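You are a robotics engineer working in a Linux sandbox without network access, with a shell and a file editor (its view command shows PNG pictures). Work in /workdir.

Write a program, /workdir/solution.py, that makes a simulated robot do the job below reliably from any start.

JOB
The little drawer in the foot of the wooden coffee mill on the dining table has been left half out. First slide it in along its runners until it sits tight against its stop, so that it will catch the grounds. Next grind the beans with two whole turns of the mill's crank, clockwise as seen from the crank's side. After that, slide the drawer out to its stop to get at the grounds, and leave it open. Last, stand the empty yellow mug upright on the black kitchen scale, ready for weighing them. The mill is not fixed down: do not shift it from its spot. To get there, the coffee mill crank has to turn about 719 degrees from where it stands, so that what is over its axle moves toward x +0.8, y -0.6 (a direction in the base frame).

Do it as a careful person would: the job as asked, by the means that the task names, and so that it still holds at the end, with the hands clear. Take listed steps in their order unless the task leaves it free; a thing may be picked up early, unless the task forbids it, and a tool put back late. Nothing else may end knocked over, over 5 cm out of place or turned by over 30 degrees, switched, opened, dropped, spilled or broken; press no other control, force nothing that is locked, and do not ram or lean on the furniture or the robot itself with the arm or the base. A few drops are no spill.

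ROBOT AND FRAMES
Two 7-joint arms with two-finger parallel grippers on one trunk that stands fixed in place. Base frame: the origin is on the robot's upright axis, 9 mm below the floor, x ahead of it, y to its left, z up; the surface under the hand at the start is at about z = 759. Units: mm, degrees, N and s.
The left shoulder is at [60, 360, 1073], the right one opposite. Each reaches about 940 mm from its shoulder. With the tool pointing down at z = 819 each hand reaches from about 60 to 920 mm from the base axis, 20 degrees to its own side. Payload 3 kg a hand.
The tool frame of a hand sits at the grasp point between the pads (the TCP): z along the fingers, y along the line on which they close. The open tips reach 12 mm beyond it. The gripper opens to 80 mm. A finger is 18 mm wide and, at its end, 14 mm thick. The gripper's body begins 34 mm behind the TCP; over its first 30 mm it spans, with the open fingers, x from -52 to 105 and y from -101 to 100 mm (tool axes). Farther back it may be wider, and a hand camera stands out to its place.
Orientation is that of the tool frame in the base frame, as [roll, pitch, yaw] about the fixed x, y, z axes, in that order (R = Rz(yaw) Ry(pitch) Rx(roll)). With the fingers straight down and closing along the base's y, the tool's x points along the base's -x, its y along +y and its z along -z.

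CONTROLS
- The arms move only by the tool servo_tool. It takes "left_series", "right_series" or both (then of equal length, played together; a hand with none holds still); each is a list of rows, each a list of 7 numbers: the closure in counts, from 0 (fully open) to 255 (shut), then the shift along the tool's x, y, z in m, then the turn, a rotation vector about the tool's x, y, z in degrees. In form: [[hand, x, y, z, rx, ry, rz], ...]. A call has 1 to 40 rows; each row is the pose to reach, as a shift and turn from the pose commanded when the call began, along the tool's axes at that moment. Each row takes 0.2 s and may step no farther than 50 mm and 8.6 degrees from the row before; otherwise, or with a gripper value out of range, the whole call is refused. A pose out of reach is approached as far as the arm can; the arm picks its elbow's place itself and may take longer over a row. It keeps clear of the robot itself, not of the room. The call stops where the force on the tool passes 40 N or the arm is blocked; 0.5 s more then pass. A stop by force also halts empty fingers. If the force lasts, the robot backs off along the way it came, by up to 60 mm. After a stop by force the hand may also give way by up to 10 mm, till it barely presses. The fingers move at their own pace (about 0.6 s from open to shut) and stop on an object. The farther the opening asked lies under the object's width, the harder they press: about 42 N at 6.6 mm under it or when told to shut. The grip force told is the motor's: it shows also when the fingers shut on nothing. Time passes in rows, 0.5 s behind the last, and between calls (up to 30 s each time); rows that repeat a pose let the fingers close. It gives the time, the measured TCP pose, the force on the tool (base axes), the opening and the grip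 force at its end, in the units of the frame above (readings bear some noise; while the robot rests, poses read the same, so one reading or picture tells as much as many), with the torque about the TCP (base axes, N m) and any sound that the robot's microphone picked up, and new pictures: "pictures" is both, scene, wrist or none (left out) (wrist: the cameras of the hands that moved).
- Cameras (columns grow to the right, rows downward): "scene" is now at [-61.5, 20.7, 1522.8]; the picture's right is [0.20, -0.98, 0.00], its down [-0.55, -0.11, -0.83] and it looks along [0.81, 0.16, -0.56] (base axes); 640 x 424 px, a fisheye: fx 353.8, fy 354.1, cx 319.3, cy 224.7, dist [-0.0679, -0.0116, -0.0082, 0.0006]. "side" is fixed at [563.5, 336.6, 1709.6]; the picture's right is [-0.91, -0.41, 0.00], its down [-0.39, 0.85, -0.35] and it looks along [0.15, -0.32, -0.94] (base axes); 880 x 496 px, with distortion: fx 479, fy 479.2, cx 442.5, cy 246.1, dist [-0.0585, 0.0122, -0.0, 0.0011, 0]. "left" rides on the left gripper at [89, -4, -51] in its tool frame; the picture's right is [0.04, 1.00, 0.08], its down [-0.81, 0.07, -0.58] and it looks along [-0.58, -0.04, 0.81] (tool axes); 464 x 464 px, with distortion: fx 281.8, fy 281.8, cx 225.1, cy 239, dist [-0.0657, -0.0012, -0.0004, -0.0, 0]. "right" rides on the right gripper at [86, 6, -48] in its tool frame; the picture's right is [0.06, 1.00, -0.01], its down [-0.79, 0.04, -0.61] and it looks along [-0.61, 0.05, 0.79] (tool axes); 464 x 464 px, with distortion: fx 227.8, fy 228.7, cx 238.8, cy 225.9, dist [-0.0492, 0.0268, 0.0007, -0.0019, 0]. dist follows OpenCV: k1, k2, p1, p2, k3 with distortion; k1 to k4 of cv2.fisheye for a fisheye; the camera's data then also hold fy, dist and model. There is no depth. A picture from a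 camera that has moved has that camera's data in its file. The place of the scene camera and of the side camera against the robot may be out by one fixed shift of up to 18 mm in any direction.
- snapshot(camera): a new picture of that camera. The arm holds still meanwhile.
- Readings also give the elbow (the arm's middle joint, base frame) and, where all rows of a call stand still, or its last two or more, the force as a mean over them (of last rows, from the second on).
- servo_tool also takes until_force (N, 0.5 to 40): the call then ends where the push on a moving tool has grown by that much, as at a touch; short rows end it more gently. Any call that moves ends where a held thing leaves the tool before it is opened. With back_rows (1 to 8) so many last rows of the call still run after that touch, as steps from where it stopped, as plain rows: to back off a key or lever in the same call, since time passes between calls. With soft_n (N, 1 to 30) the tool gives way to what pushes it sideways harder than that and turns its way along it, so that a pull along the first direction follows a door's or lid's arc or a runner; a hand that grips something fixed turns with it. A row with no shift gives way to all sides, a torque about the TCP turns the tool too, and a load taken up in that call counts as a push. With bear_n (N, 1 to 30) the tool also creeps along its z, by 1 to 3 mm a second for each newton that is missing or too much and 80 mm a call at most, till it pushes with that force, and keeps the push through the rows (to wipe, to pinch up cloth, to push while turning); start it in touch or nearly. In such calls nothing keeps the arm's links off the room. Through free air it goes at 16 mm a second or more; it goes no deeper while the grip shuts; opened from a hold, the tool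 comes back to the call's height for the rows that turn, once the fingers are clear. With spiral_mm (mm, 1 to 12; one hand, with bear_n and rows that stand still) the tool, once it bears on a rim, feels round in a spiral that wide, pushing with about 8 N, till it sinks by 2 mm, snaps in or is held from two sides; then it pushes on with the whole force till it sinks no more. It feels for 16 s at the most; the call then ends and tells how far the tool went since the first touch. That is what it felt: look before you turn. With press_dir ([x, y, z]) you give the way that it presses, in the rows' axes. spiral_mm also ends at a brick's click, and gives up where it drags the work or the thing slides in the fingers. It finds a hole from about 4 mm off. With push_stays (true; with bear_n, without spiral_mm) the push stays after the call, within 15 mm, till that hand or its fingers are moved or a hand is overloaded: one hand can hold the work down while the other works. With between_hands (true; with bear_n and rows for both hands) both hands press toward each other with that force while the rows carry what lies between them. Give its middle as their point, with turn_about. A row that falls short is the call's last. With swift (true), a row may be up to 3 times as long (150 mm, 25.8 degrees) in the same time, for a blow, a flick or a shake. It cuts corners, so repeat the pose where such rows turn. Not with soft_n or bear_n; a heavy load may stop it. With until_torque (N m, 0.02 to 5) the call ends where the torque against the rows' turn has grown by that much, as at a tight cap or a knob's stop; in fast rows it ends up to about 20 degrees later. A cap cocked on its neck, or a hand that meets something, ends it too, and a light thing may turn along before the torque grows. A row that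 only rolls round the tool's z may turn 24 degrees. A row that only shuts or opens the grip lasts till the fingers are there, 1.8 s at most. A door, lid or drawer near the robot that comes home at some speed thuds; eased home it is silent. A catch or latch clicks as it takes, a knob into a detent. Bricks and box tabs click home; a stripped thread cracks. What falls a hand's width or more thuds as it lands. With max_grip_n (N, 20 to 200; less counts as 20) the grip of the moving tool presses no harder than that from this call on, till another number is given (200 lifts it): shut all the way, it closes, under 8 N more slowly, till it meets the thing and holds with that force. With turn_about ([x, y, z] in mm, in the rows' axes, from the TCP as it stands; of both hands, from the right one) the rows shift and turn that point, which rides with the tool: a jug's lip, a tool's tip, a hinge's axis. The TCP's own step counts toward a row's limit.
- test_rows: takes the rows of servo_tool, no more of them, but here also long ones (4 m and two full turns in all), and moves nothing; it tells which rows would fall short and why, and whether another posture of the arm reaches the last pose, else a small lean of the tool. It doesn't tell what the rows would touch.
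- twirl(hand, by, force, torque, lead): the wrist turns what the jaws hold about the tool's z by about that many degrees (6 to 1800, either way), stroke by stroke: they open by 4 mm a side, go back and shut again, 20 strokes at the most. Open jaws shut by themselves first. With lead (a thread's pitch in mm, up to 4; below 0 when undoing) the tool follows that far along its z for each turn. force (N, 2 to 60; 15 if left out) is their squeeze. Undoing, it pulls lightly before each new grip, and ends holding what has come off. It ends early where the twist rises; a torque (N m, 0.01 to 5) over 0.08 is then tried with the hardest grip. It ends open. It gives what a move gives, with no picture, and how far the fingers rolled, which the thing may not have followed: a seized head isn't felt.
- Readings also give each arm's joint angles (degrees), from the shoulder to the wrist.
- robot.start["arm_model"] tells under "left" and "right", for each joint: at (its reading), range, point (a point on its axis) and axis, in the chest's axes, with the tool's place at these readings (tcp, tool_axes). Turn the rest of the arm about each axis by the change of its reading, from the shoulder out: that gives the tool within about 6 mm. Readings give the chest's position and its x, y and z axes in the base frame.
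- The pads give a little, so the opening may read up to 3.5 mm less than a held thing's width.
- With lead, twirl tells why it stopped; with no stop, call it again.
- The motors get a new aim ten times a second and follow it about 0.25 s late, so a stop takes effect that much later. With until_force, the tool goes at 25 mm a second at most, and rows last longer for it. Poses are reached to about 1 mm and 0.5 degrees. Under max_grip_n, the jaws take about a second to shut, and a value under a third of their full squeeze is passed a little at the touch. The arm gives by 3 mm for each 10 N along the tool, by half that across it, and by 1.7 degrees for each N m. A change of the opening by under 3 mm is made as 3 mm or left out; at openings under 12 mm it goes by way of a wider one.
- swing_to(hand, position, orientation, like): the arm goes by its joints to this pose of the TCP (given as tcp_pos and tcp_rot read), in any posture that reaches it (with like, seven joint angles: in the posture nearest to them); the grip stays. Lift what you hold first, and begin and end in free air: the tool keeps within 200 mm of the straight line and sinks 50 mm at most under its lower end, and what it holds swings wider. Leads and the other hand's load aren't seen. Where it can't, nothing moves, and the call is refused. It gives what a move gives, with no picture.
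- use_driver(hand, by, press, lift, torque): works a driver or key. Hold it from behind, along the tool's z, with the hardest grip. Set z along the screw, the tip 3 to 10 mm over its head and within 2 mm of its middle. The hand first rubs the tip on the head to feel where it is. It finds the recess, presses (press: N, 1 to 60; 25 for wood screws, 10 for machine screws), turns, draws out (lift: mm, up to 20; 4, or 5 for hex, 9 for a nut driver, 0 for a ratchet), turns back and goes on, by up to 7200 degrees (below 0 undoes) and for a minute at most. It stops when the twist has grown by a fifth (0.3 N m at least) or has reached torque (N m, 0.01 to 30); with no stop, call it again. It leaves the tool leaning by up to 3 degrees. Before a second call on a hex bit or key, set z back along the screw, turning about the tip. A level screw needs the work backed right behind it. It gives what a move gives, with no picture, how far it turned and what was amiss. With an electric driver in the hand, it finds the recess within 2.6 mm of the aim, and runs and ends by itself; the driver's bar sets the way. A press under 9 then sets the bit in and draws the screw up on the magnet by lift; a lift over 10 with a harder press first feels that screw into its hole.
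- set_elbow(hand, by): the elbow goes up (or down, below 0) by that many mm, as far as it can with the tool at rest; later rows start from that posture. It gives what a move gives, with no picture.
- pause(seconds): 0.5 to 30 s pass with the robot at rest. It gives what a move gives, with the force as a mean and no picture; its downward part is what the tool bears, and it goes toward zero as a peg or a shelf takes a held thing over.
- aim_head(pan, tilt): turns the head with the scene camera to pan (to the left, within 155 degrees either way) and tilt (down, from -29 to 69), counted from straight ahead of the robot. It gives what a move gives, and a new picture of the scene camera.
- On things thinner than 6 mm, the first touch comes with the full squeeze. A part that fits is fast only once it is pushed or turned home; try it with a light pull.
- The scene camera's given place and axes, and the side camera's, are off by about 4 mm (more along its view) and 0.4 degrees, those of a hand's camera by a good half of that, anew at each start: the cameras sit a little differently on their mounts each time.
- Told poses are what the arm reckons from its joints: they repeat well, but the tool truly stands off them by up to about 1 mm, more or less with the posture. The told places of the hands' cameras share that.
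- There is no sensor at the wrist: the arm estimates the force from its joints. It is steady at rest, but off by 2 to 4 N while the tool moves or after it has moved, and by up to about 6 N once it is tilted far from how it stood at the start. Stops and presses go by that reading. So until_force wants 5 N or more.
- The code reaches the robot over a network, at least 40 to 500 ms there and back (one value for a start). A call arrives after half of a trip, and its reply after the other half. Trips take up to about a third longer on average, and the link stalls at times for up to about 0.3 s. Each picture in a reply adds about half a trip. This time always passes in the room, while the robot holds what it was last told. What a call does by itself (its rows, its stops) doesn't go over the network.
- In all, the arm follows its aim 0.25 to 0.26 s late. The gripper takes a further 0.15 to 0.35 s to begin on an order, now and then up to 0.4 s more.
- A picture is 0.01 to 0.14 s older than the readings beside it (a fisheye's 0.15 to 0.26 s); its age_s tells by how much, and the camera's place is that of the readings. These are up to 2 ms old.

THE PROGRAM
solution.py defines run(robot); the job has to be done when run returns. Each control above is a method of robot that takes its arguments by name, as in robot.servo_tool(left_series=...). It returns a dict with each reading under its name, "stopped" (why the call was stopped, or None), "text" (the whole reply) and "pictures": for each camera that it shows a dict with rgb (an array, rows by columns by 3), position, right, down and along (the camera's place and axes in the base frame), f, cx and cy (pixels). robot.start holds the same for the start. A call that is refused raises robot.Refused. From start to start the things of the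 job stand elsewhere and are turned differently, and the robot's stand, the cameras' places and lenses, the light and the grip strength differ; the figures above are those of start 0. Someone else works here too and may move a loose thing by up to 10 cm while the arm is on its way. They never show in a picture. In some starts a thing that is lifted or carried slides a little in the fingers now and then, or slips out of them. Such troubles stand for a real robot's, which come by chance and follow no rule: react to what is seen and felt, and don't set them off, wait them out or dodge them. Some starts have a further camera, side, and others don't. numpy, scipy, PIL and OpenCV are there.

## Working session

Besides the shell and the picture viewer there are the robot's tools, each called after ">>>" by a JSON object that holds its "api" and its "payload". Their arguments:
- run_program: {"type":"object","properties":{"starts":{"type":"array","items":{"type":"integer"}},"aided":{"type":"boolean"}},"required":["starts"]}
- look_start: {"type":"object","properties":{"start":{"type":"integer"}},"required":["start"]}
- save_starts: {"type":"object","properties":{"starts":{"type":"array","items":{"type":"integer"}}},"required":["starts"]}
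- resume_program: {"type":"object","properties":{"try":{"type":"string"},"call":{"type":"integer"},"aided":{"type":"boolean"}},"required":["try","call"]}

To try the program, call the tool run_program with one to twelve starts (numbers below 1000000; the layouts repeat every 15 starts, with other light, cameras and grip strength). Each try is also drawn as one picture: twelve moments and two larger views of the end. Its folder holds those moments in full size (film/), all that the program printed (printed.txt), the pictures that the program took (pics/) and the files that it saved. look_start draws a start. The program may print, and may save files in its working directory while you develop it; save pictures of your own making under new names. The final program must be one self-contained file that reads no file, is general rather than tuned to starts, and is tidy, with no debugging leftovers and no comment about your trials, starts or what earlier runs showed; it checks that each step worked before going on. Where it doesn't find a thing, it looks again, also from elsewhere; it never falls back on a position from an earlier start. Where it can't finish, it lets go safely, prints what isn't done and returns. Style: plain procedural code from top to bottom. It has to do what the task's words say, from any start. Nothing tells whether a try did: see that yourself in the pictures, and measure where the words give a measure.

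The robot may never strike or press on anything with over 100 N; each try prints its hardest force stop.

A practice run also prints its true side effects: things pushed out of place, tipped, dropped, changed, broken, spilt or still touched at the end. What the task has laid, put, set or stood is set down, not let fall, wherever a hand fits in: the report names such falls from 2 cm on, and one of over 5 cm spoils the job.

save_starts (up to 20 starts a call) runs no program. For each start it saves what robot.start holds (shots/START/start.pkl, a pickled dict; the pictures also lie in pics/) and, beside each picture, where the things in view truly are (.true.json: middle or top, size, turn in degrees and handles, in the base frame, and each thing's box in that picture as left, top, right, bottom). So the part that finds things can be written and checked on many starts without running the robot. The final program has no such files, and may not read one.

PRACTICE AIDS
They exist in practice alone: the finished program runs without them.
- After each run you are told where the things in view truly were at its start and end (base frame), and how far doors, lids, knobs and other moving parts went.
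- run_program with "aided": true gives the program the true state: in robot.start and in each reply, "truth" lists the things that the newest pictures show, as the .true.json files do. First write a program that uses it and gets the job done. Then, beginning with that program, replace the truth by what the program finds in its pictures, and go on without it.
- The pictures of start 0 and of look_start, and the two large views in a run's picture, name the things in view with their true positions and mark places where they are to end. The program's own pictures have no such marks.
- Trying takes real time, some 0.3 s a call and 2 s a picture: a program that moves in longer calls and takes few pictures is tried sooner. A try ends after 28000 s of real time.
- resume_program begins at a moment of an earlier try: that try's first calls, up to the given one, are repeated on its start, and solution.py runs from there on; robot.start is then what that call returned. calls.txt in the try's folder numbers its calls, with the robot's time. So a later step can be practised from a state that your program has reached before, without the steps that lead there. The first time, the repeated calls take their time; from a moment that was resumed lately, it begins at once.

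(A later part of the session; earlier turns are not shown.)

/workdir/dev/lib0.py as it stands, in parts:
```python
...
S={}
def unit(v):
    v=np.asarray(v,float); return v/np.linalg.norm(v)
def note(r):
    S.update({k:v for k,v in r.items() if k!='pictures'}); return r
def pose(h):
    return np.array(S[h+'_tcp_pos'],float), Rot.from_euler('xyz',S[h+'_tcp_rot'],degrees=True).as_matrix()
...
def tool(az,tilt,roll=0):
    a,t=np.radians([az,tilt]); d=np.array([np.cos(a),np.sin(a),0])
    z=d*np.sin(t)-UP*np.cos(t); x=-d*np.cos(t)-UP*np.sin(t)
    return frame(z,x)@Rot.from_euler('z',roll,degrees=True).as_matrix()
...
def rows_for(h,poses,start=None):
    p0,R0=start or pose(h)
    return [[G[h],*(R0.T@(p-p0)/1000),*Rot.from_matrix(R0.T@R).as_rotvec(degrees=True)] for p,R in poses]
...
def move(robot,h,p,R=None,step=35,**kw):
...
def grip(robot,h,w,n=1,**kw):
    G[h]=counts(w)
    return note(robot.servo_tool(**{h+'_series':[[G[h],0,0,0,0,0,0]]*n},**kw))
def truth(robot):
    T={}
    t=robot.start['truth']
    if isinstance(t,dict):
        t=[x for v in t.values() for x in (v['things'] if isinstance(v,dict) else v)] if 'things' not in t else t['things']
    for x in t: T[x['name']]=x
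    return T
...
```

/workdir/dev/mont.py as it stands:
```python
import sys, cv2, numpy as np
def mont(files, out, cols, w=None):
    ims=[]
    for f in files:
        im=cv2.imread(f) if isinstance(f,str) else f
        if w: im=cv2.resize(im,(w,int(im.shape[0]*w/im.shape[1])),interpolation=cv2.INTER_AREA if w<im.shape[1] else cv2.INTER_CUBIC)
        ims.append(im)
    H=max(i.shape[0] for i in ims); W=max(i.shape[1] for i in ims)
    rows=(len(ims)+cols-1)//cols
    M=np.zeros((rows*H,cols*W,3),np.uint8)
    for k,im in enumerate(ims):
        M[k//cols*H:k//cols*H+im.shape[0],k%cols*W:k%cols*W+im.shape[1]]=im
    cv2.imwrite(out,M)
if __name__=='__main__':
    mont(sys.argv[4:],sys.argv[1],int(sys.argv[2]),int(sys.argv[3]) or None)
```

View /workdir/dev/m1.png

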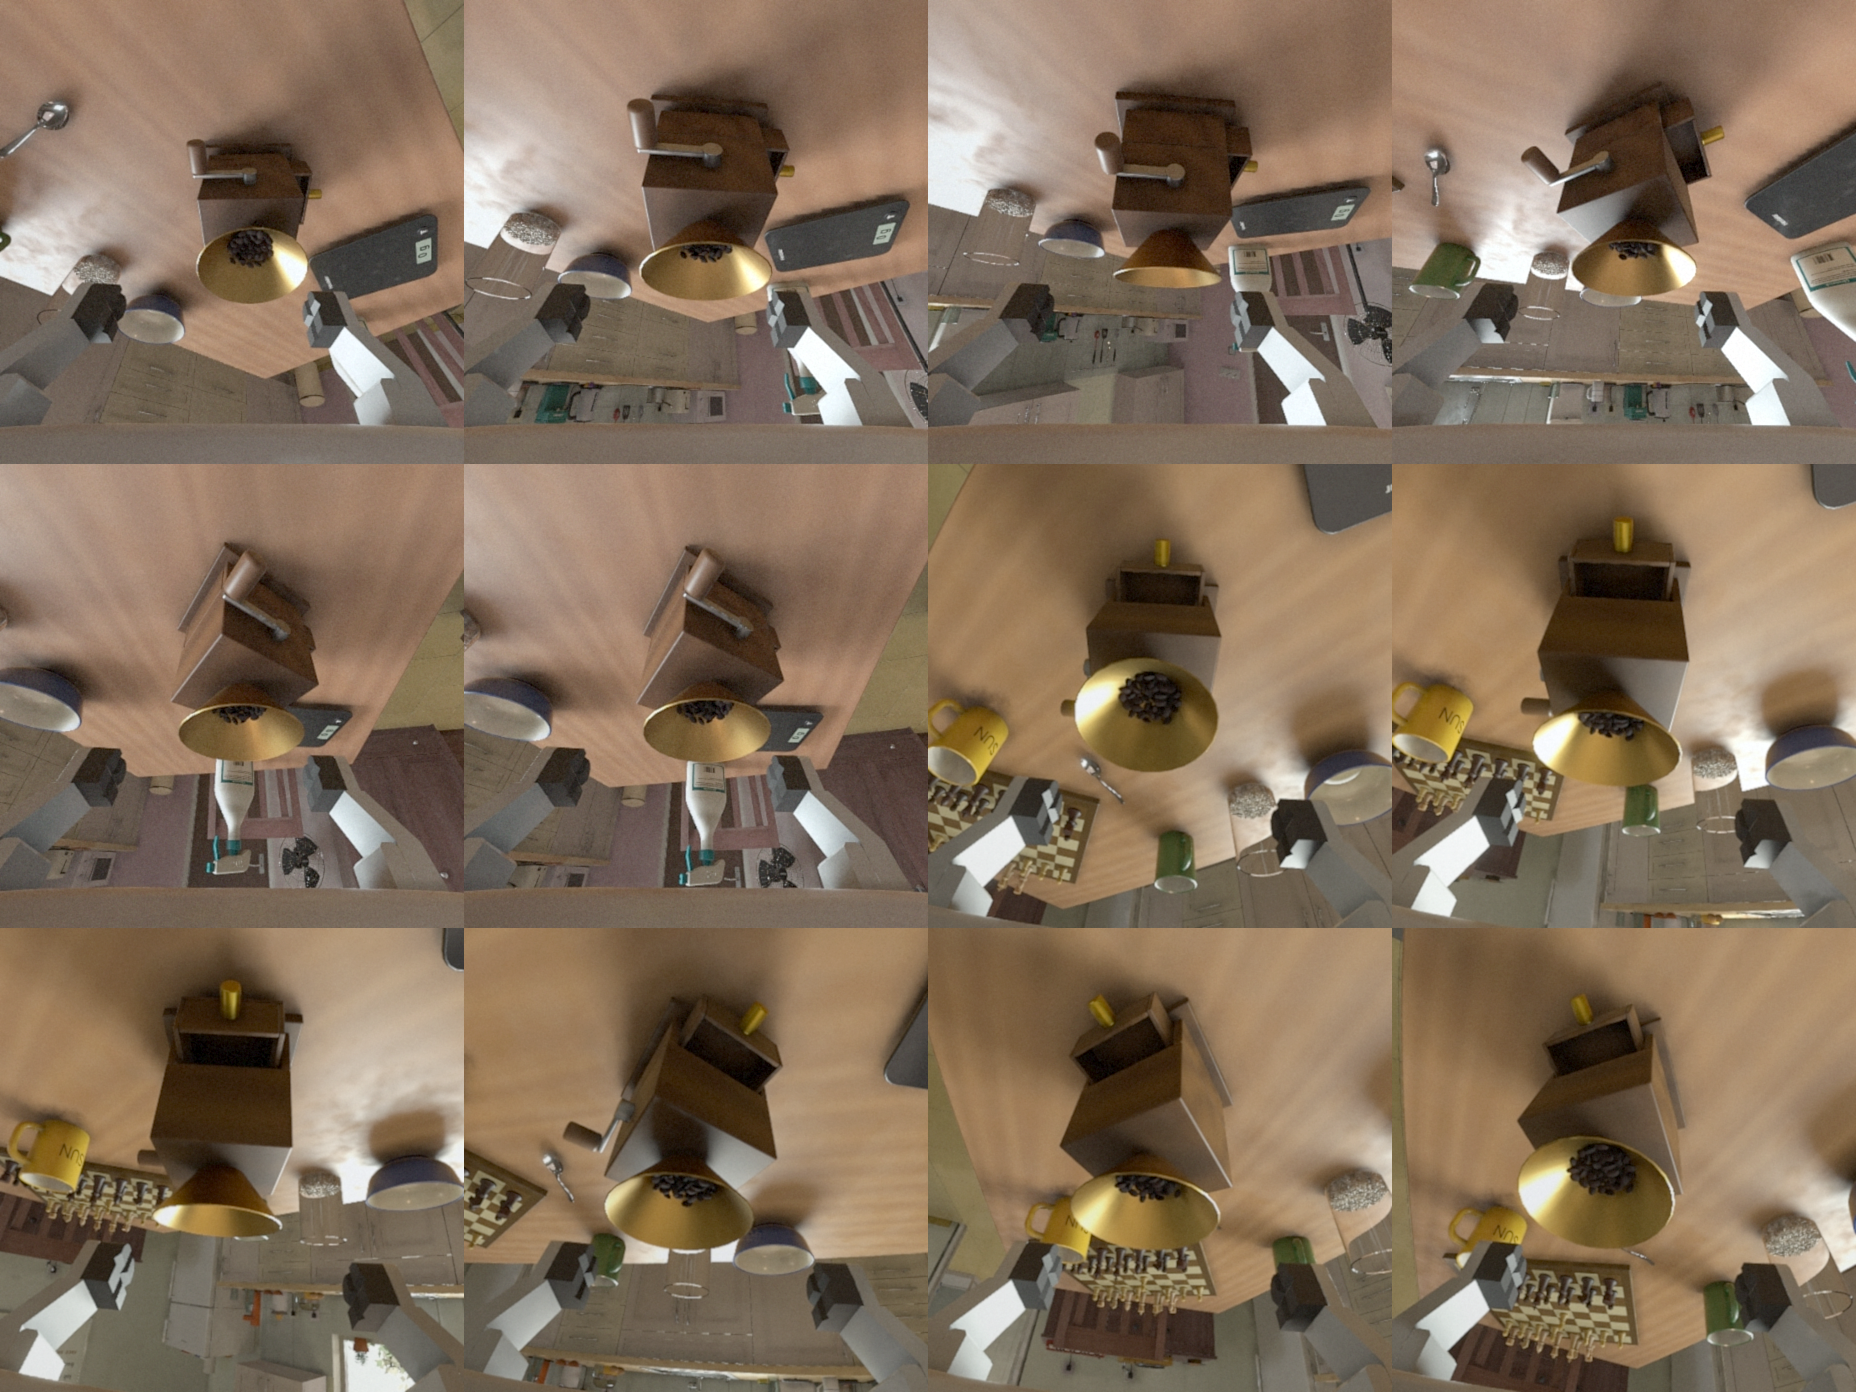

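```bash
cd /workdir; cat > dev/vis0.py <<'E'
import numpy as np, cv2
from scipy.ndimage import map_coordinates
UP=np.array([0,0,1.0])
def project(cam,P):
    q=(P-cam['position'])@np.array([cam['right'],cam['down'],cam['along']]).T
    z=np.maximum(q[...,2],1e-3); x,y=q[...,0]/z,q[...,1]/z; k=cam['dist']; r2=x*x+y*y
    if cam['model']=='fisheye':
        r=np.sqrt(r2)+1e-9; t=np.arctan(r); t2=t*t
        s=t*(1+t2*(k[0]+t2*(k[1]+t2*(k[2]+t2*k[3]))))/r; x,y=x*s,y*s
    else:
        r2=np.minimum(r2,3); s=1+r2*(k[0]+r2*(k[1]+r2*k[4]))
        x,y=x*s+2*k[2]*x*y+k[3]*(r2+2*x*x),y*s+k[2]*(r2+2*y*y)+2*k[3]*x*y
    return np.stack([cam['f']*x+cam['cx'],cam['fy']*y+cam['cy']],-1)
def seg(a,b,n): 
    t=((np.arange(n)+.5)/n)[:,None]; a=np.array(a,float); b=np.array(b,float)
    return np.hstack([a+(b-a)*t,np.tile((b-a)/np.linalg.norm(b-a),(n,1))])
def box(lo,hi,n):
    out=[]
    for ax in range(3):
        o=[i for i in range(3) if i!=ax]
        for s in (lo,hi):
            for t in (lo,hi):
                a=np.zeros(3);a[o[0]]=s[o[0]];a[o[1]]=t[o[1]];b=a.copy();a[ax]=lo[ax];b[ax]=hi[ax]
                out.append(seg(a,b,n[ax]))
    return np.vstack(out)
def ring(c,ax,r,n):
    e1=np.eye(3)[(ax+1)%3];e2=np.eye(3)[(ax+2)%3];a=(np.arange(n)*2*np.pi/n)[:,None]
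    return np.hstack([np.array(c)+r*(e1*np.cos(a)+e2*np.sin(a)),-e1*np.sin(a)+e2*np.cos(a)])
def flanks(a,b,ra,rb,eye,n):
    a=np.array(a,float);b=np.array(b,float);L=np.linalg.norm(b-a);w=(b-a)/L;e=eye-a;h=e@w;e=e-h*w;d=np.linalg.norm(e);e/=d
    c=np.clip((ra+(rb-ra)*h/L)/d,-1,1);s=np.sqrt(1-c*c);f=np.cross(w,e)
    return np.vstack([seg(a+ra*(c*e+k*s*f),b+rb*(c*e+k*s*f),n) for k in(1,-1)])
def hit_box(P,eye,lo,hi):
    d=eye-P; d=np.where(abs(d)<1e-9,1e-9,d); t0=(np.array(lo)+.4-P)/d;t1=(np.array(hi)-.4-P)/d
    return np.maximum(np.minimum(t0,t1).max(1),0)<np.maximum(t0,t1).min(1)
def hit_cone(P,eye,a,b,ra,rb):
    a=np.array(a,float);b=np.array(b,float);L=np.linalg.norm(b-a);w=(b-a)/L
    d=eye-P;d/=np.linalg.norm(d,axis=1)[:,None];Q=P[:,None]+d[:,None]*np.arange(1,170,2.)[None,:,None]-a
    h=Q@w;r=np.linalg.norm(Q-h[...,None]*w,axis=-1)
    return ((h>.5)&(h<L-.5)&(r<ra+(rb-ra)*h/L-.7)).any(1)
E
cat > dev/fitdims.py <<'E'
import sys,pickle; sys.path.insert(0,'dev')
from vis0 import *
from mont import mont
from scipy.spatial.transform import Rotation as Rot
sh=pickle.load(open('runs/002_start0/shots.pkl','rb'))
P0=dict(x=809.7,y=35.7,z=759,yaw=140.7,pw=58,ph=10,bx=50,by=50,bh=120,fr0=16,fr1=48,fh=160,d=30,dw=40,dz0=12,dz1=52,kr=6,kl=24,kz=34,hr=8.5,h0=63,h1=92,cr=50,cz=95,ca=1.4,hub=8,hy=62,
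  **{f'{h}{i}':0. for h in 'lr' for i in range(6)})
def model(p,eye):
    B=[([-p['pw'],-p['pw'],0],[p['pw'],p['pw'],p['ph']],(12,12,1)),([-p['bx'],-p['by'],p['ph']],[p['bx'],p['by'],p['bh']],(12,12,12)),([0,-p['dw'],p['dz0']],[50+p['d'],p['dw'],p['dz1']],(10,10,5))]
    a=np.radians(p['ca']);hx,hz=-p['cr']*np.cos(a),p['cz']-p['cr']*np.sin(a)
    C=[([0,0,p['bh']],[0,0,p['fh']],p['fr0'],p['fr1'],2),([50+p['d'],0,p['kz']],[50+p['d']+p['kl'],0,p['kz']],p['kr'],p['kr'],0),([hx,p['h0'],hz],[hx,p['h1'],hz],p['hr'],p['hr'],1),([0,50,p['cz']],[0,p['hy'],p['cz']],p['hub'],p['hub'],1)]
    E=[box(*b) for b in B]
    for a,b,ra,rb,ax in C:
        E+=[flanks(a,b,ra,rb,eye,6),ring(b,ax,rb,40 if rb>20 else 14),ring(a,ax,ra,14)]
    return np.vstack(E),B,C
def camof(p,s):
    h,c,(tp,R)=s;c=dict(c);k=h[0]
    c['position']=c['position']+R@[p[k+str(i)] for i in range(3)]
    dR=Rot.from_rotvec(R@[p[k+str(i)] for i in range(3,6)],degrees=True).as_matrix()
    for n in('right','down','along'):c[n]=dR@c[n]
    return c
def pts(p,s,vis=False):
    c=camof(p,s);R=Rot.from_euler('z',p['yaw'],degrees=True).as_matrix();o=np.array([p['x'],p['y'],p['z']])
    eye=R.T@(c['position']-o);E,B,C=model(p,eye)
    uv=project(c,E[:,:3]@R.T+o)
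    if not vis:return uv
    t=project(c,(E[:,:3]+E[:,3:])@R.T+o)-uv;t/=np.linalg.norm(t,axis=1)[:,None]
    v=np.ones(len(E),bool)
    for lo,hi,n in B:v&=~hit_box(E[:,:3],eye,lo,hi)
    for a,b,ra,rb,ax in C:v&=~hit_cone(E[:,:3],eye,a,b,ra,rb)
    v&=(uv>8).all(1)&(uv<455).all(1)
    return uv,np.stack([-t[:,1],t[:,0]],1),v
ims=[cv2.GaussianBlur(np.sqrt(s[1]['rgb'].astype(np.float32)+4),(0,0),.8) for s in sh]
def draw(p,idx,out):
    o=[]
    for i in idx:
        s=sh[i];uv,n,v=pts(p,s,True);im=(255*(s[1]['rgb'][...,::-1]/255.)**.55).astype(np.uint8)
        c=uv[v].mean(0).astype(int);x0,y0=max(0,c[0]-120),max(0,c[1]-130);im=cv2.resize(im[y0:y0+260,x0:x0+240],None,fx=3,fy=3,interpolation=cv2.INTER_CUBIC)
        for q in uv[v]:cv2.circle(im,tuple(np.round(((q-[x0,y0]+.5)*3-.5)).astype(int)),1,(0,255,0),-1)
        o.append(im)
    mont(o,out,len(o)//2)
def fit(p,names,reach):
    p=dict(p)
    for rr in reach:
        J=[];r=[];W=[]
        for s,im in zip(sh,ims):
            uv,n,v=pts(p,s,True);uv,n=uv[v],n[v]
            t=np.arange(-rr-1,rr+1.01,.25);Q=uv[:,None]+n[:,None]*t[None,:,None]
            pr=cv2.remap(im,Q[...,0].astype(np.float32),Q[...,1].astype(np.float32),cv2.INTER_CUBIC)
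            g=np.linalg.norm(pr[:,8:]-pr[:,:-8],axis=2)/2;t=t[4:-4];k=(g*np.exp(-.5*(t/rr)**2)).argmax(1);gm=g[np.arange(len(g)),k]
            ok=(k>0)&(k<len(t)-1);w=np.minimum(gm/.6,1)*ok*(gm>.15);res=t[k]
            w=w/(1+(res/(.35*rr))**2)
            J.append(np.stack([((pts({**p,k:p[k]+.05},s)[v]-uv)*n).sum(1)/.05 for k in names],1));r.append(res);W.append(w)
        J=np.vstack(J);r=np.hstack(r);W=np.hstack(W)
        lam=np.array([ (1/.1 if k[0] in 'lr' and k[1:].isdigit() and int(k[1])<3 else 1/.003 if k[0] in 'lr' and k[1:].isdigit() else 1000 if k=='z' else .01) for k in names])*.05
        d=np.linalg.solve(J.T@(J*W[:,None])+np.diag(lam),J.T@(W*r)+lam*np.array([P0[k]-p[k] for k in names]))
        for k,x in zip(names,d):p[k]+=x
    print('rms',np.sqrt((W*r*r).sum()/W.sum()));return p
p=fit(P0,list(P0),[8,8,6,6,5,4,4,3,3,2,2,2])
print({k:round(float(v),2) for k,v in p.items()})
draw(p,[1,2,3,7,9,10],'dev/m1.png')
E
time python3 dev/fitdims.py
```

```text
rms 0.5163752933781652
{'x': 810.21, 'y': 35.73, 'z': 759.02, 'yaw': 140.78, 'pw': 58.27, 'ph': 12.51, 'bx': 49.13, 'by': 48.77, 'bh': 124.67, 'fr0': 16.47, 'fr1': 48.4, 'fh': 167.29, 'd': 27.66, 'dw': 38.82, 'dz0': 8.15, 'dz1': 54.08, 'kr': 4.08, 'kl': 23.21, 'kz': 30.99, 'hr': 8.03, 'h0': 59.26, 'h1': 90.93, 'cr': 49.36, 'cz': 93.67, 'ca': 0.19, 'hub': 7.33, 'hy': 62.01, 'l0': 1.17, 'l1': 1.14, 'l2': 2.53, 'l3': -0.28, 'l4': -0.21, 'l5': -0.08, 'r0': 1.03, 'r1': -2.26, 'r2': 1.41, 'r3': 0.16, 'r4': -0.25, 'r5': -0.08}
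real	0m9.226s
user	0m9.636s
sys	0m0.199s
```

View /workdir/dev/m1.png

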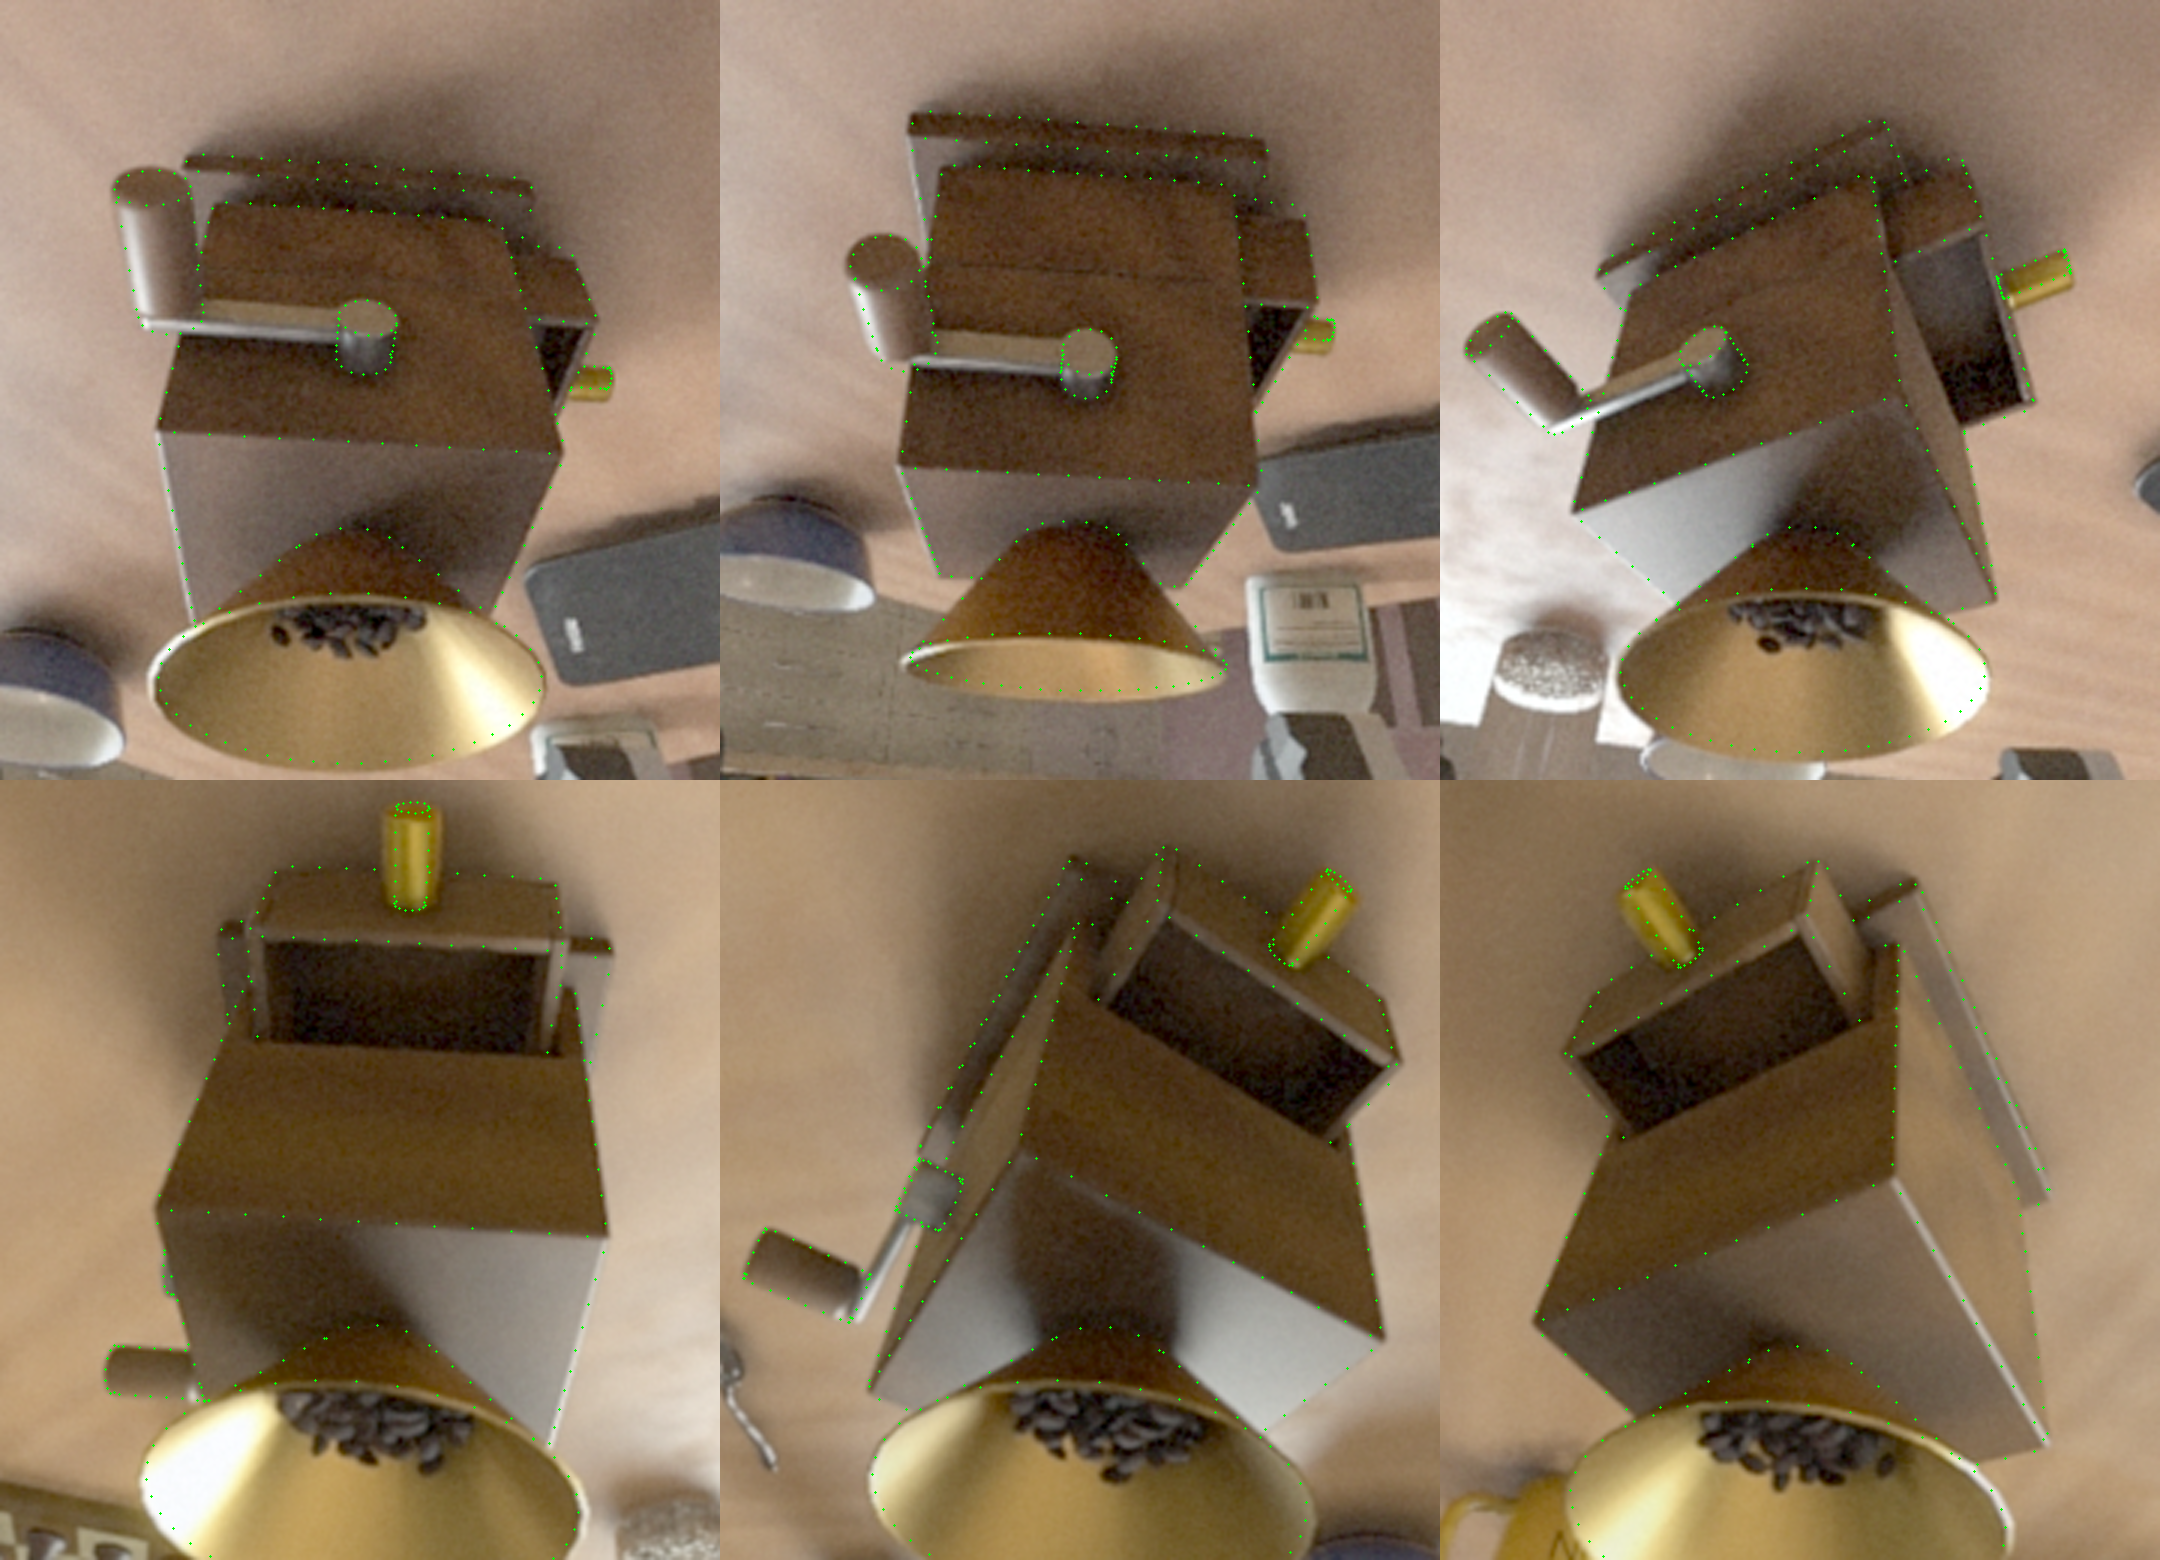

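```bash
cd /workdir; cat > dev/x2.py <<'E'
def show(robot,tag,cam='left'):
    r=robot.snapshot(camera=cam)
    T={t['name']:t for t in r['truth']}
    d=T.get('coffee mill drawer',{});c=T.get('coffee mill crank',{})
    print(tag,'drawer',d.get('now'),d.get('centre'),'crank',c.get('now'),c.get('pivot'),c.get('axis'))
    return r
def run(robot):
    note(robot.start)
    T=truth(robot)
    cr=T['coffee mill crank']; v=unit(cr['axis']); u=np.cross(UP,v)
    C=np.array(cr['pivot'])+50*v; C[2]-=95
    av=np.degrees(np.arctan2(v[1],v[0]))
    shots=[]
    move(robot,'right',[560,-200,1050],tool(0,0))
    move(robot,'left',[520,150,1120],tool(-90,40))
    r=robot.snapshot(camera='left'); shots.append(('left',r['pictures']['left'],pose('right')))
    move(robot,'right',[560,-200,1050],tool(0,0,-70))
    r=robot.snapshot(camera='left'); shots.append(('left',r['pictures']['left'],pose('right')))
    move(robot,'right',[560,-200,1050],tool(0,0,70))
    r=robot.snapshot(camera='left'); shots.append(('left',r['pictures']['left'],pose('right')))
    pickle.dump(shots,open('shots.pkl','wb'))
    R=tool(av-90,25)
    grip(robot,'left',0)
    move(robot,'left',C+u*150+UP*150,R)
    move(robot,'left',C+u*122+UP*38,R)
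    for x in range(120,76,-2):
        r=move(robot,'left',C+u*x+UP*38,R)
        F=np.array(S['left_ft_force']); print(x,np.round((pose('left')[0]-C)@u,1),'Fu %.1f Fv %.1f Fz %.1f'%(F@u,F@v,F[2]), r.get('sound'))
        if x%6==0: show(robot,x,'side')
    print(r['text'])
    move(robot,'left',C+u*122+UP*38,R)
    show(robot,'end','side')
E
cat dev/lib0.py dev/x2.py > solution.py
```

```text
(no output)
```

>>> {"api": "run_program", "payload": {"starts": [0], "aided": true}}

```text
start 0: the program ran to its end; ended at 40 s after 42 calls; force stops 0; side effects: mill drawer was not taken as far as it goes; picture: runs/003_start0/film.png
truly, at the start (base frame, mm): coffee mill drawer middle [780.0, 61.0, 787.0], slid to 30.0 (shut 0.0, open 65.0); coffee mill crank middle [793.0, -39.0, 853.0], turned to 1.4 degrees (shut 0.0, open 360.0); mug middle [750.0, -273.0, 805.0], turned 160.0 degrees; kitchen scale pan top [745.0, 319.0, 777.0], turned -102.0 degrees; kitchen scale tare button middle [632.0, 286.0, 778.0], slid to -0.0 (shut 0.0, open 2.0); kitchen scale middle [728.0, 322.0, 768.0], turned -102.0 degrees; chess knight middle [780.0, -467.0, 798.0], turned -144.0 degrees; chess bishop middle [816.0, -441.0, 801.0], turned -144.0 degrees; chess rook middle [744.0, -494.0, 795.0], turned -144.0 degrees; chess queen middle [852.0, -414.0, 805.0], turned -144.0 degrees; chess king middle [888.0, -387.0, 808.0], turned -144.0 degrees; chess pawn middle [806.0, -503.0, 792.0], turned 126.0 degrees; chess pawn middle [770.0, -530.0, 792.0], turned 126.0 degrees; chess pawn middle [843.0, -477.0, 792.0], turned 126.0 degrees; chess bishop middle [925.0, -361.0, 801.0], turned -144.0 degrees; chess pawn middle [879.0, -450.0, 792.0], turned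 126.0 degrees
truly, at the end (base frame, mm): coffee mill drawer middle [810.0, 36.0, 787.0], slid to -0.0 (shut 0.0, open 65.0); coffee mill crank middle [799.0, -45.0, 853.0], turned to 1.9 degrees (shut 0.0, open 360.0); mug middle [750.0, -273.0, 805.0], turned 160.0 degrees; kitchen scale pan top [745.0, 319.0, 777.0], turned -102.0 degrees; coffee mill middle [817.0, 31.0, 845.0], turned -129.0 degrees; kitchen scale tare button middle [632.0, 286.0, 778.0], slid to -0.0 (shut 0.0, open 2.0); kitchen scale middle [728.0, 322.0, 768.0], turned -102.0 degrees; teaspoon middle [972.0, -202.0, 766.0], turned 166.0 degrees; spray bottle middle [868.0, 497.0, 894.0], turned 154.0 degrees; chess knight middle [780.0, -467.0, 798.0], turned -144.0 degrees; chess rook middle [744.0, -494.0, 795.0], turned -144.0 degrees; chess bishop middle [816.0, -441.0, 801.0], turned -144.0 degrees; bowl middle [1155.0, 139.0, 790.0], turned 118.0 degrees; chess queen middle [852.0, -414.0, 805.0], turned -144.0 degrees; rice jar middle [1142.0, -11.0, 819.0], turned 95.0 degrees
truly, parts that move: coffee mill drawer slides from 0 (shut) to 65 (open) mm: 30 at the start, -0 to 30 on the way, -0 at the end; coffee mill crank turns from 0 (shut) to 360 (open) degrees: 1.4 at the start, 1.4 to 1.9 on the way, 1.9 at the end; kitchen scale tare button slides from 0 (shut) to 2 (open) mm: -0 at the start, -0 to -0 on the way, -0 at the end; spray bottle trigger turns from 0 (shut) to 20 (open) degrees: -0 at the start, -0 to -0 on the way, -0 at the end
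120 120.2 Fu -0.5 Fv 0.7 Fz -0.1 None
120 drawer 30.0 [780.0, 61.0, 787.0] crank 1.4 [778.0, -3.0, 854.0] [0.63, 0.77, 0.0]
118 119.0 Fu -1.5 Fv 0.6 Fz -0.2 None
116 116.0 Fu -0.4 Fv 0.1 Fz -0.9 None
114 113.7 Fu 0.9 Fv 0.4 Fz -0.1 None
114 drawer 28.0 [782.0, 59.0, 787.0] crank 1.4 [778.0, -3.0, 854.0] [0.63, 0.77, 0.0]
112 111.7 Fu 0.2 Fv -0.5 Fz 0.6 None
110 110.3 Fu 0.5 Fv -0.4 Fz 0.9 None
108 108.1 Fu -0.3 Fv -0.8 Fz 1.0 None
108 drawer 22.4 [786.0, 56.0, 787.0] crank 1.5 [778.0, -3.0, 854.0] [0.63, 0.77, 0.0]
106 105.6 Fu -0.4 Fv -0.3 Fz 1.1 None
104 104.4 Fu 0.6 Fv -0.2 Fz 0.3 None
102 102.6 Fu 1.5 Fv -0.1 Fz -0.2 None
102 drawer 16.8 [790.0, 52.0, 787.0] crank 1.5 [778.0, -3.0, 854.0] [0.63, 0.77, 0.0]
100 99.2 Fu 0.6 Fv -0.1 Fz 0.5 None
98 98.5 Fu 0.9 Fv 0.2 Fz 0.4 None
96 95.9 Fu 0.5 Fv -0.8 Fz -0.1 None
96 drawer 10.3 [796.0, 48.0, 787.0] crank 1.6 [778.0, -3.0, 854.0] [0.63, 0.77, 0.0]
94 93.9 Fu 0.6 Fv 0.6 Fz 0.2 None
92 91.8 Fu -0.5 Fv 0.9 Fz -0.1 None
90 90.1 Fu 0.8 Fv 0.1 Fz -0.1 None
90 drawer 4.5 [800.0, 45.0, 787.0] crank 1.7 [778.0, -3.0, 854.0] [0.63, 0.77, 0.0]
88 87.8 Fu 0.8 Fv -0.3 Fz -0.1 None
86 86.5 Fu 1.1 Fv -0.8 Fz 0.3 None
84 85.5 Fu 4.6 Fv -0.7 Fz 0.2 None
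84 drawer -0.0 [804.0, 42.0, 787.0] crank 1.8 [778.0, -3.0, 854.0] [0.63, 0.77, 0.0]
82 82.3 Fu 5.8 Fv -0.6 Fz 0.4 None
80 80.2 Fu 5.7 Fv -1.3 Fz 0.3 None
78 77.0 Fu 4.0 Fv -0.5 Fz -0.2 None
78 drawer -0.0 [810.0, 36.0, 787.0] crank 1.9 [784.0, -8.0, 854.0] [0.63, 0.77, 0.0]
time: 38.2
left_tcp_pos: [750.3, 84.8, 796.9]
left_tcp_rot: [179.9, 25.3, 140.6]
left_ft_force: [-3.4, 2.1, -0.2]
left_moment: [0.24, 0.2, 0.07]
left_width: 0.0
left_gripper_force: 32.3
left_joint angles: [30.4, 49.7, -7.9, 93.3, 43.3, 16.6, -52.3]
left_elbow: [319.1, 220.9, 1215.1]
right_tcp_pos: [560.1, -200.1, 1050.0]
right_tcp_rot: [179.9, 0.3, 109.9]
right_ft_force: [0.3, 0.5, 1.3]
right_moment: [-0.1, 0.07, -0.11]
right_width: 80.1
right_gripper_force: 0.1
right_joint angles: [8.7, -2.6, 9.0, 124.9, 0.2, 57.6, 87.7]
right_elbow: [123.9, -336.9, 1391.9]
left joints allow a turn about the tool's z of: [220.0, -180.0]
chest position: [-0.1, 0.2, 1072.9]
chest axes: [[1.0, 0.0, 0.0001], [0.0, 1.0, -0.0001], [-0.0001, 0.0001, 1.0]]
head pan, tilt: [11.4, 33.9]
end drawer -0.0 [810.0, 36.0, 787.0] crank 1.9 [784.0, -8.0, 854.0] [0.63, 0.77, 0.0]
```

```bash
cd /workdir; python3 - <<'E'
import pickle,sys,cv2,numpy as np
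sys.path.insert(0,'dev')
from mont import mont
from vis0 import *
sh=pickle.load(open('runs/003_start0/shots.pkl','rb'))
o=[]
for h,c,(p,R) in sh:
    im=(255*(c['rgb'][...,::-1]/255.)**0.7).astype(np.uint8); im=cv2.resize(im,None,fx=3,fy=3,interpolation=cv2.INTER_CUBIC)
    for x in (-52,-25,0,25,50,75,105):
        for z in (12,0,-34,-64,-100,-150):
            q=project(c,p+R@[x,0,z]); cv2.circle(im,tuple(np.round(q*3+1).astype(int)),2,(0,255,0) if x else (0,0,255),-1)
    q=(project(c,p+R@[0,0,-60])*3).astype(int); o.append(im[max(0,q[1]-330):q[1]+270,max(0,q[0]-300):q[0]+300][::-1,::-1].copy())
mont(o,'dev/m1.png',3)
E
```

```text
(no output)
```

View /workdir/dev/m1.png

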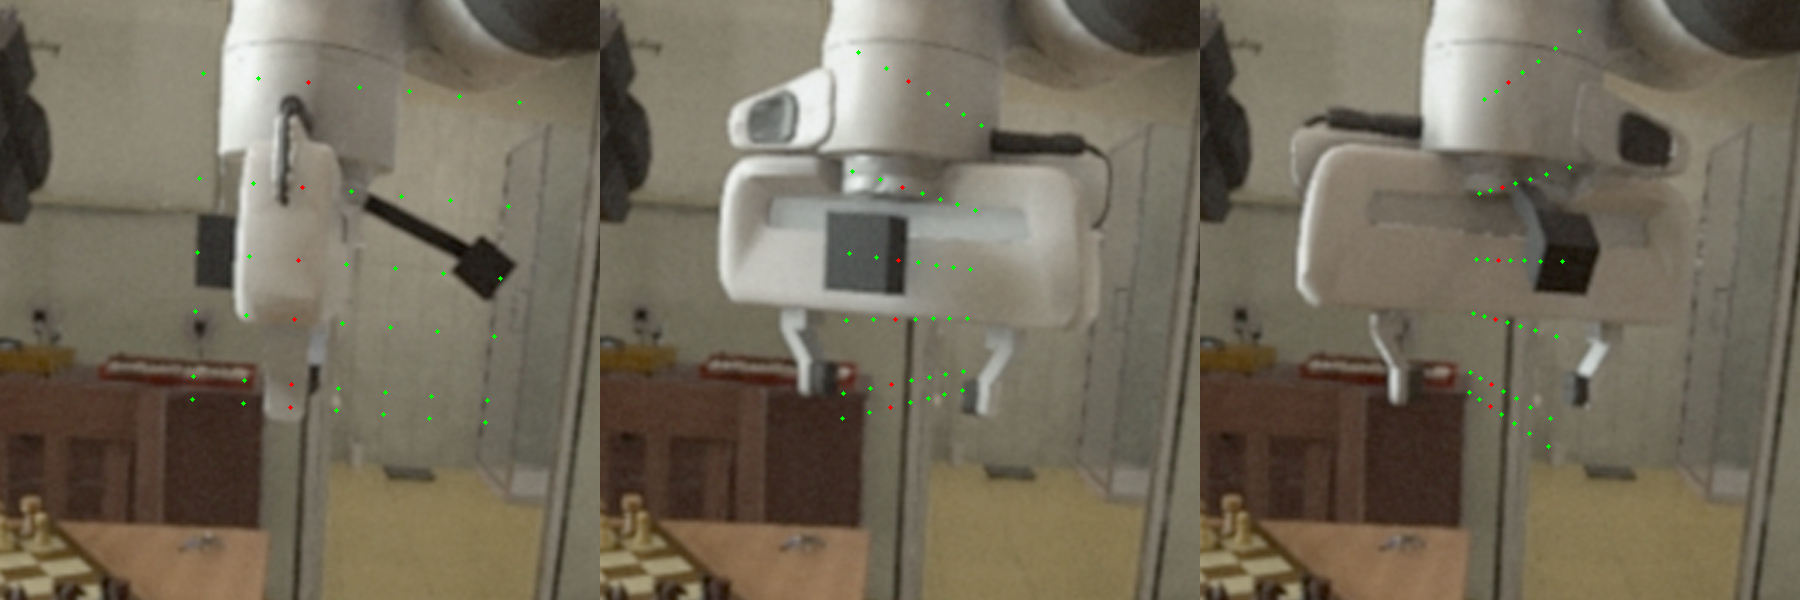

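```bash
cd /workdir; python3 - <<'E'
import pickle,numpy as np
from scipy.spatial.transform import Rotation as Rot
for i in range(20):
    s=pickle.load(open(f'shots/{i}/start.pkl','rb'));o=[]
    for h in('left','right'):
        c=s['pictures'][h];R=Rot.from_euler('xyz',s[h+'_tcp_rot'],degrees=True).as_matrix()
        o+=[np.round(R.T@(c['position']-s[h+'_tcp_pos'])),np.round(R.T@c['along'],2),c['f'],c['rgb'].shape[:2]]
    print(i,*o,s['pictures']['scene']['f'])
E
cat > dev/x3.py <<'E'
def show(robot,tag,cam='side'):
    r=robot.snapshot(camera=cam)
    T={t['name']:t for t in r['truth']}
    d=T.get('coffee mill drawer',{});c=T.get('coffee mill crank',{})
    print(tag,'drawer',d.get('now'),d.get('centre'),'crank',c.get('now'),c.get('pivot'),c.get('axis'),c.get('handles'))
    return r
def run(robot):
    note(robot.start)
    T=truth(robot)
    cr=T['coffee mill crank']; v=unit(cr['axis']); u=np.cross(UP,v)
    C=np.array(cr['pivot'])+50*v; C[2]-=95
    M=lambda x,y,z:C+u*x-v*y+UP*z
    av=np.degrees(np.arctan2(v[1],v[0]))
    R=tool(av-110,40)
    grip(robot,'left',0)
    move(robot,'left',M(90,-55,220),R)
    move(robot,'left',M(60,-45,150),R)
    move(robot,'left',M(44,-38,143),R)
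    r=note(robot.servo_tool(left_series=[[255,0,0,0,0,0,0]]*10,bear_n=20,push_stays=True,press_dir=list(R.T@-UP)))
    print(r['text'])
    R=tool(av,35)
    H=lambda a:M(-50*np.cos(np.radians(a)),80,95-50*np.sin(np.radians(a)))
    grip(robot,'right',40)
    move(robot,'right',H(1.5)-R[:,2]*100,R)
    move(robot,'right',H(1.5)-R[:,2]*2,R)
    show(robot,'pre','right')
    grip(robot,'right',0,max_grip_n=20)
    print(S['right_width'],S['right_ft_force'],S['right_gripper_force'])
    show(robot,'grip','right')
    for a in range(0,360,30):
        P=[(H(1.5+a+k)-R[:,2]*2,R) for k in (10,20,30,30,30)]
        r=note(robot.servo_tool(right_series=rows_for('right',P)))
        F=np.array(S['right_ft_force']);FL=np.array(S['left_ft_force']);b=np.radians(a+31.5)
        t=u*np.sin(b)-UP*np.cos(b);n=-u*np.cos(b)-UP*np.sin(b)
        print(a+30,'Ft %.1f Fr %.1f Fv %.1f'%(F@t,F@n,F@v),S['right_moment'],'L',FL,S['right_width'],r['stopped'],np.round(pose('right')[0]-P[-1][0],1))
        show(robot,a+30,'right')
    print(r['text'])
    grip(robot,'right',40)
    move(robot,'right',H(1.5)-R[:,2]*100,R)
    show(robot,'end','side')
E
cat dev/lib0.py dev/x3.py > solution.py
```

```text
0 [ 87.  -4. -52.] [-0.58 -0.04  0.81] 281.8 (464, 464) [ 86.   6. -48.] [-0.61  0.05  0.79] 227.8 (464, 464) 353.8
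1 [ 85.  -3. -53.] [-0.56 -0.03  0.83] 277.6 (464, 464) [ 87.   2. -49.] [-0.58 -0.01  0.81] 298.9 (464, 464) 359.1
2 [ 85.   4. -52.] [-0.63 -0.07  0.77] 236.2 (464, 464) [ 88.   3. -52.] [-0.6  -0.07  0.8 ] 259.2 (464, 464) 356.4
3 [ 89.  -3. -53.] [-0.53  0.03  0.85] 260.5 (464, 464) [ 90.  -1. -50.] [-0.61 -0.03  0.79] 271.4 (464, 464) 364.3
4 [ 85.   0. -52.] [-0.57 -0.04  0.82] 255.0 (464, 464) [ 93.   3. -51.] [-0.57  0.06  0.82] 282.4 (464, 464) 347.0
5 [ 85.   1. -53.] [-0.6   0.03  0.8 ] 280.3 (464, 464) [ 84.   4. -52.] [-0.52 -0.04  0.86] 281.5 (464, 464) 340.5
6 [ 85.   3. -55.] [-0.62 -0.05  0.78] 262.1 (464, 464) [ 85.   5. -49.] [-0.62 -0.    0.78] 256.6 (464, 464) 367.3
7 [ 86.  -3. -55.] [-0.57 -0.06  0.82] 314.1 (464, 464) [ 86.  -3. -53.] [-0.59 -0.01  0.81] 284.5 (464, 464) 335.8
8 [ 88.   4. -50.] [-0.54  0.07  0.84] 256.0 (464, 464) [ 91.  -3. -51.] [-0.51 -0.    0.86] 239.9 (464, 464) 318.0
9 [ 87.   0. -50.] [-0.54  0.06  0.84] 238.5 (464, 464) [ 85.   1. -53.] [-0.53  0.03  0.85] 265.0 (464, 464) 368.7
10 [ 89.   1. -54.] [-0.61 -0.05  0.79] 284.1 (464, 464) [ 88.   4. -52.] [-0.55 -0.05  0.83] 300.2 (464, 464) 353.0
11 [ 90.   5. -53.] [-0.51 -0.01  0.86] 268.7 (464, 464) [ 92.  -5. -51.] [-0.63 -0.06  0.78] 308.8 (464, 464) 324.6
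12 [ 91.  -5. -53.] [-0.6  -0.01  0.8 ] 279.3 (464, 464) [ 84.  -5. -48.] [-0.54  0.01  0.84] 239.4 (464, 464) 359.5
13 [ 87.   4. -50.] [-0.49 -0.01  0.87] 258.6 (464, 464) [ 91.   1. -50.] [-0.55  0.03  0.84] 248.1 (464, 464) 352.6
14 [ 83.  -6. -50.] [-0.5   0.05  0.87] 243.9 (464, 464) [ 89.  -2. -54.] [-0.56 -0.06  0.83] 291.2 (464, 464) 339.6
15 [ 87.  -4. -51.] [-0.5  -0.05  0.87] 262.5 (464, 464) [ 87.  -3. -49.] [-0.51 -0.01  0.86] 270.2 (464, 464) 340.6
16 [ 88.   3. -56.] [-0.61 -0.06  0.79] 296.7 (464, 464) [ 88.  -4. -53.] [-0.57 -0.07  0.82] 265.7 (464, 464) 334.4
17 [ 85.   5. -54.] [-0.59 -0.01  0.81] 253.8 (464, 464) [ 90.  -3. -50.] [-0.52  0.06  0.85] 298.1 (464, 464) 350.5
18 [ 88.  -5. -53.] [-0.51  0.05  0.86] 278.0 (464, 464) [ 92.   1. -51.] [-0.49 -0.01  0.87] 263.2 (464, 464) 371.6
19 [ 89.  -2. -52.] [-0.62 -0.03  0.79] 291.1 (464, 464) [ 85.   3. -48.] [-0.5   0.03  0.86] 287.6 (464, 464) 364.4
```

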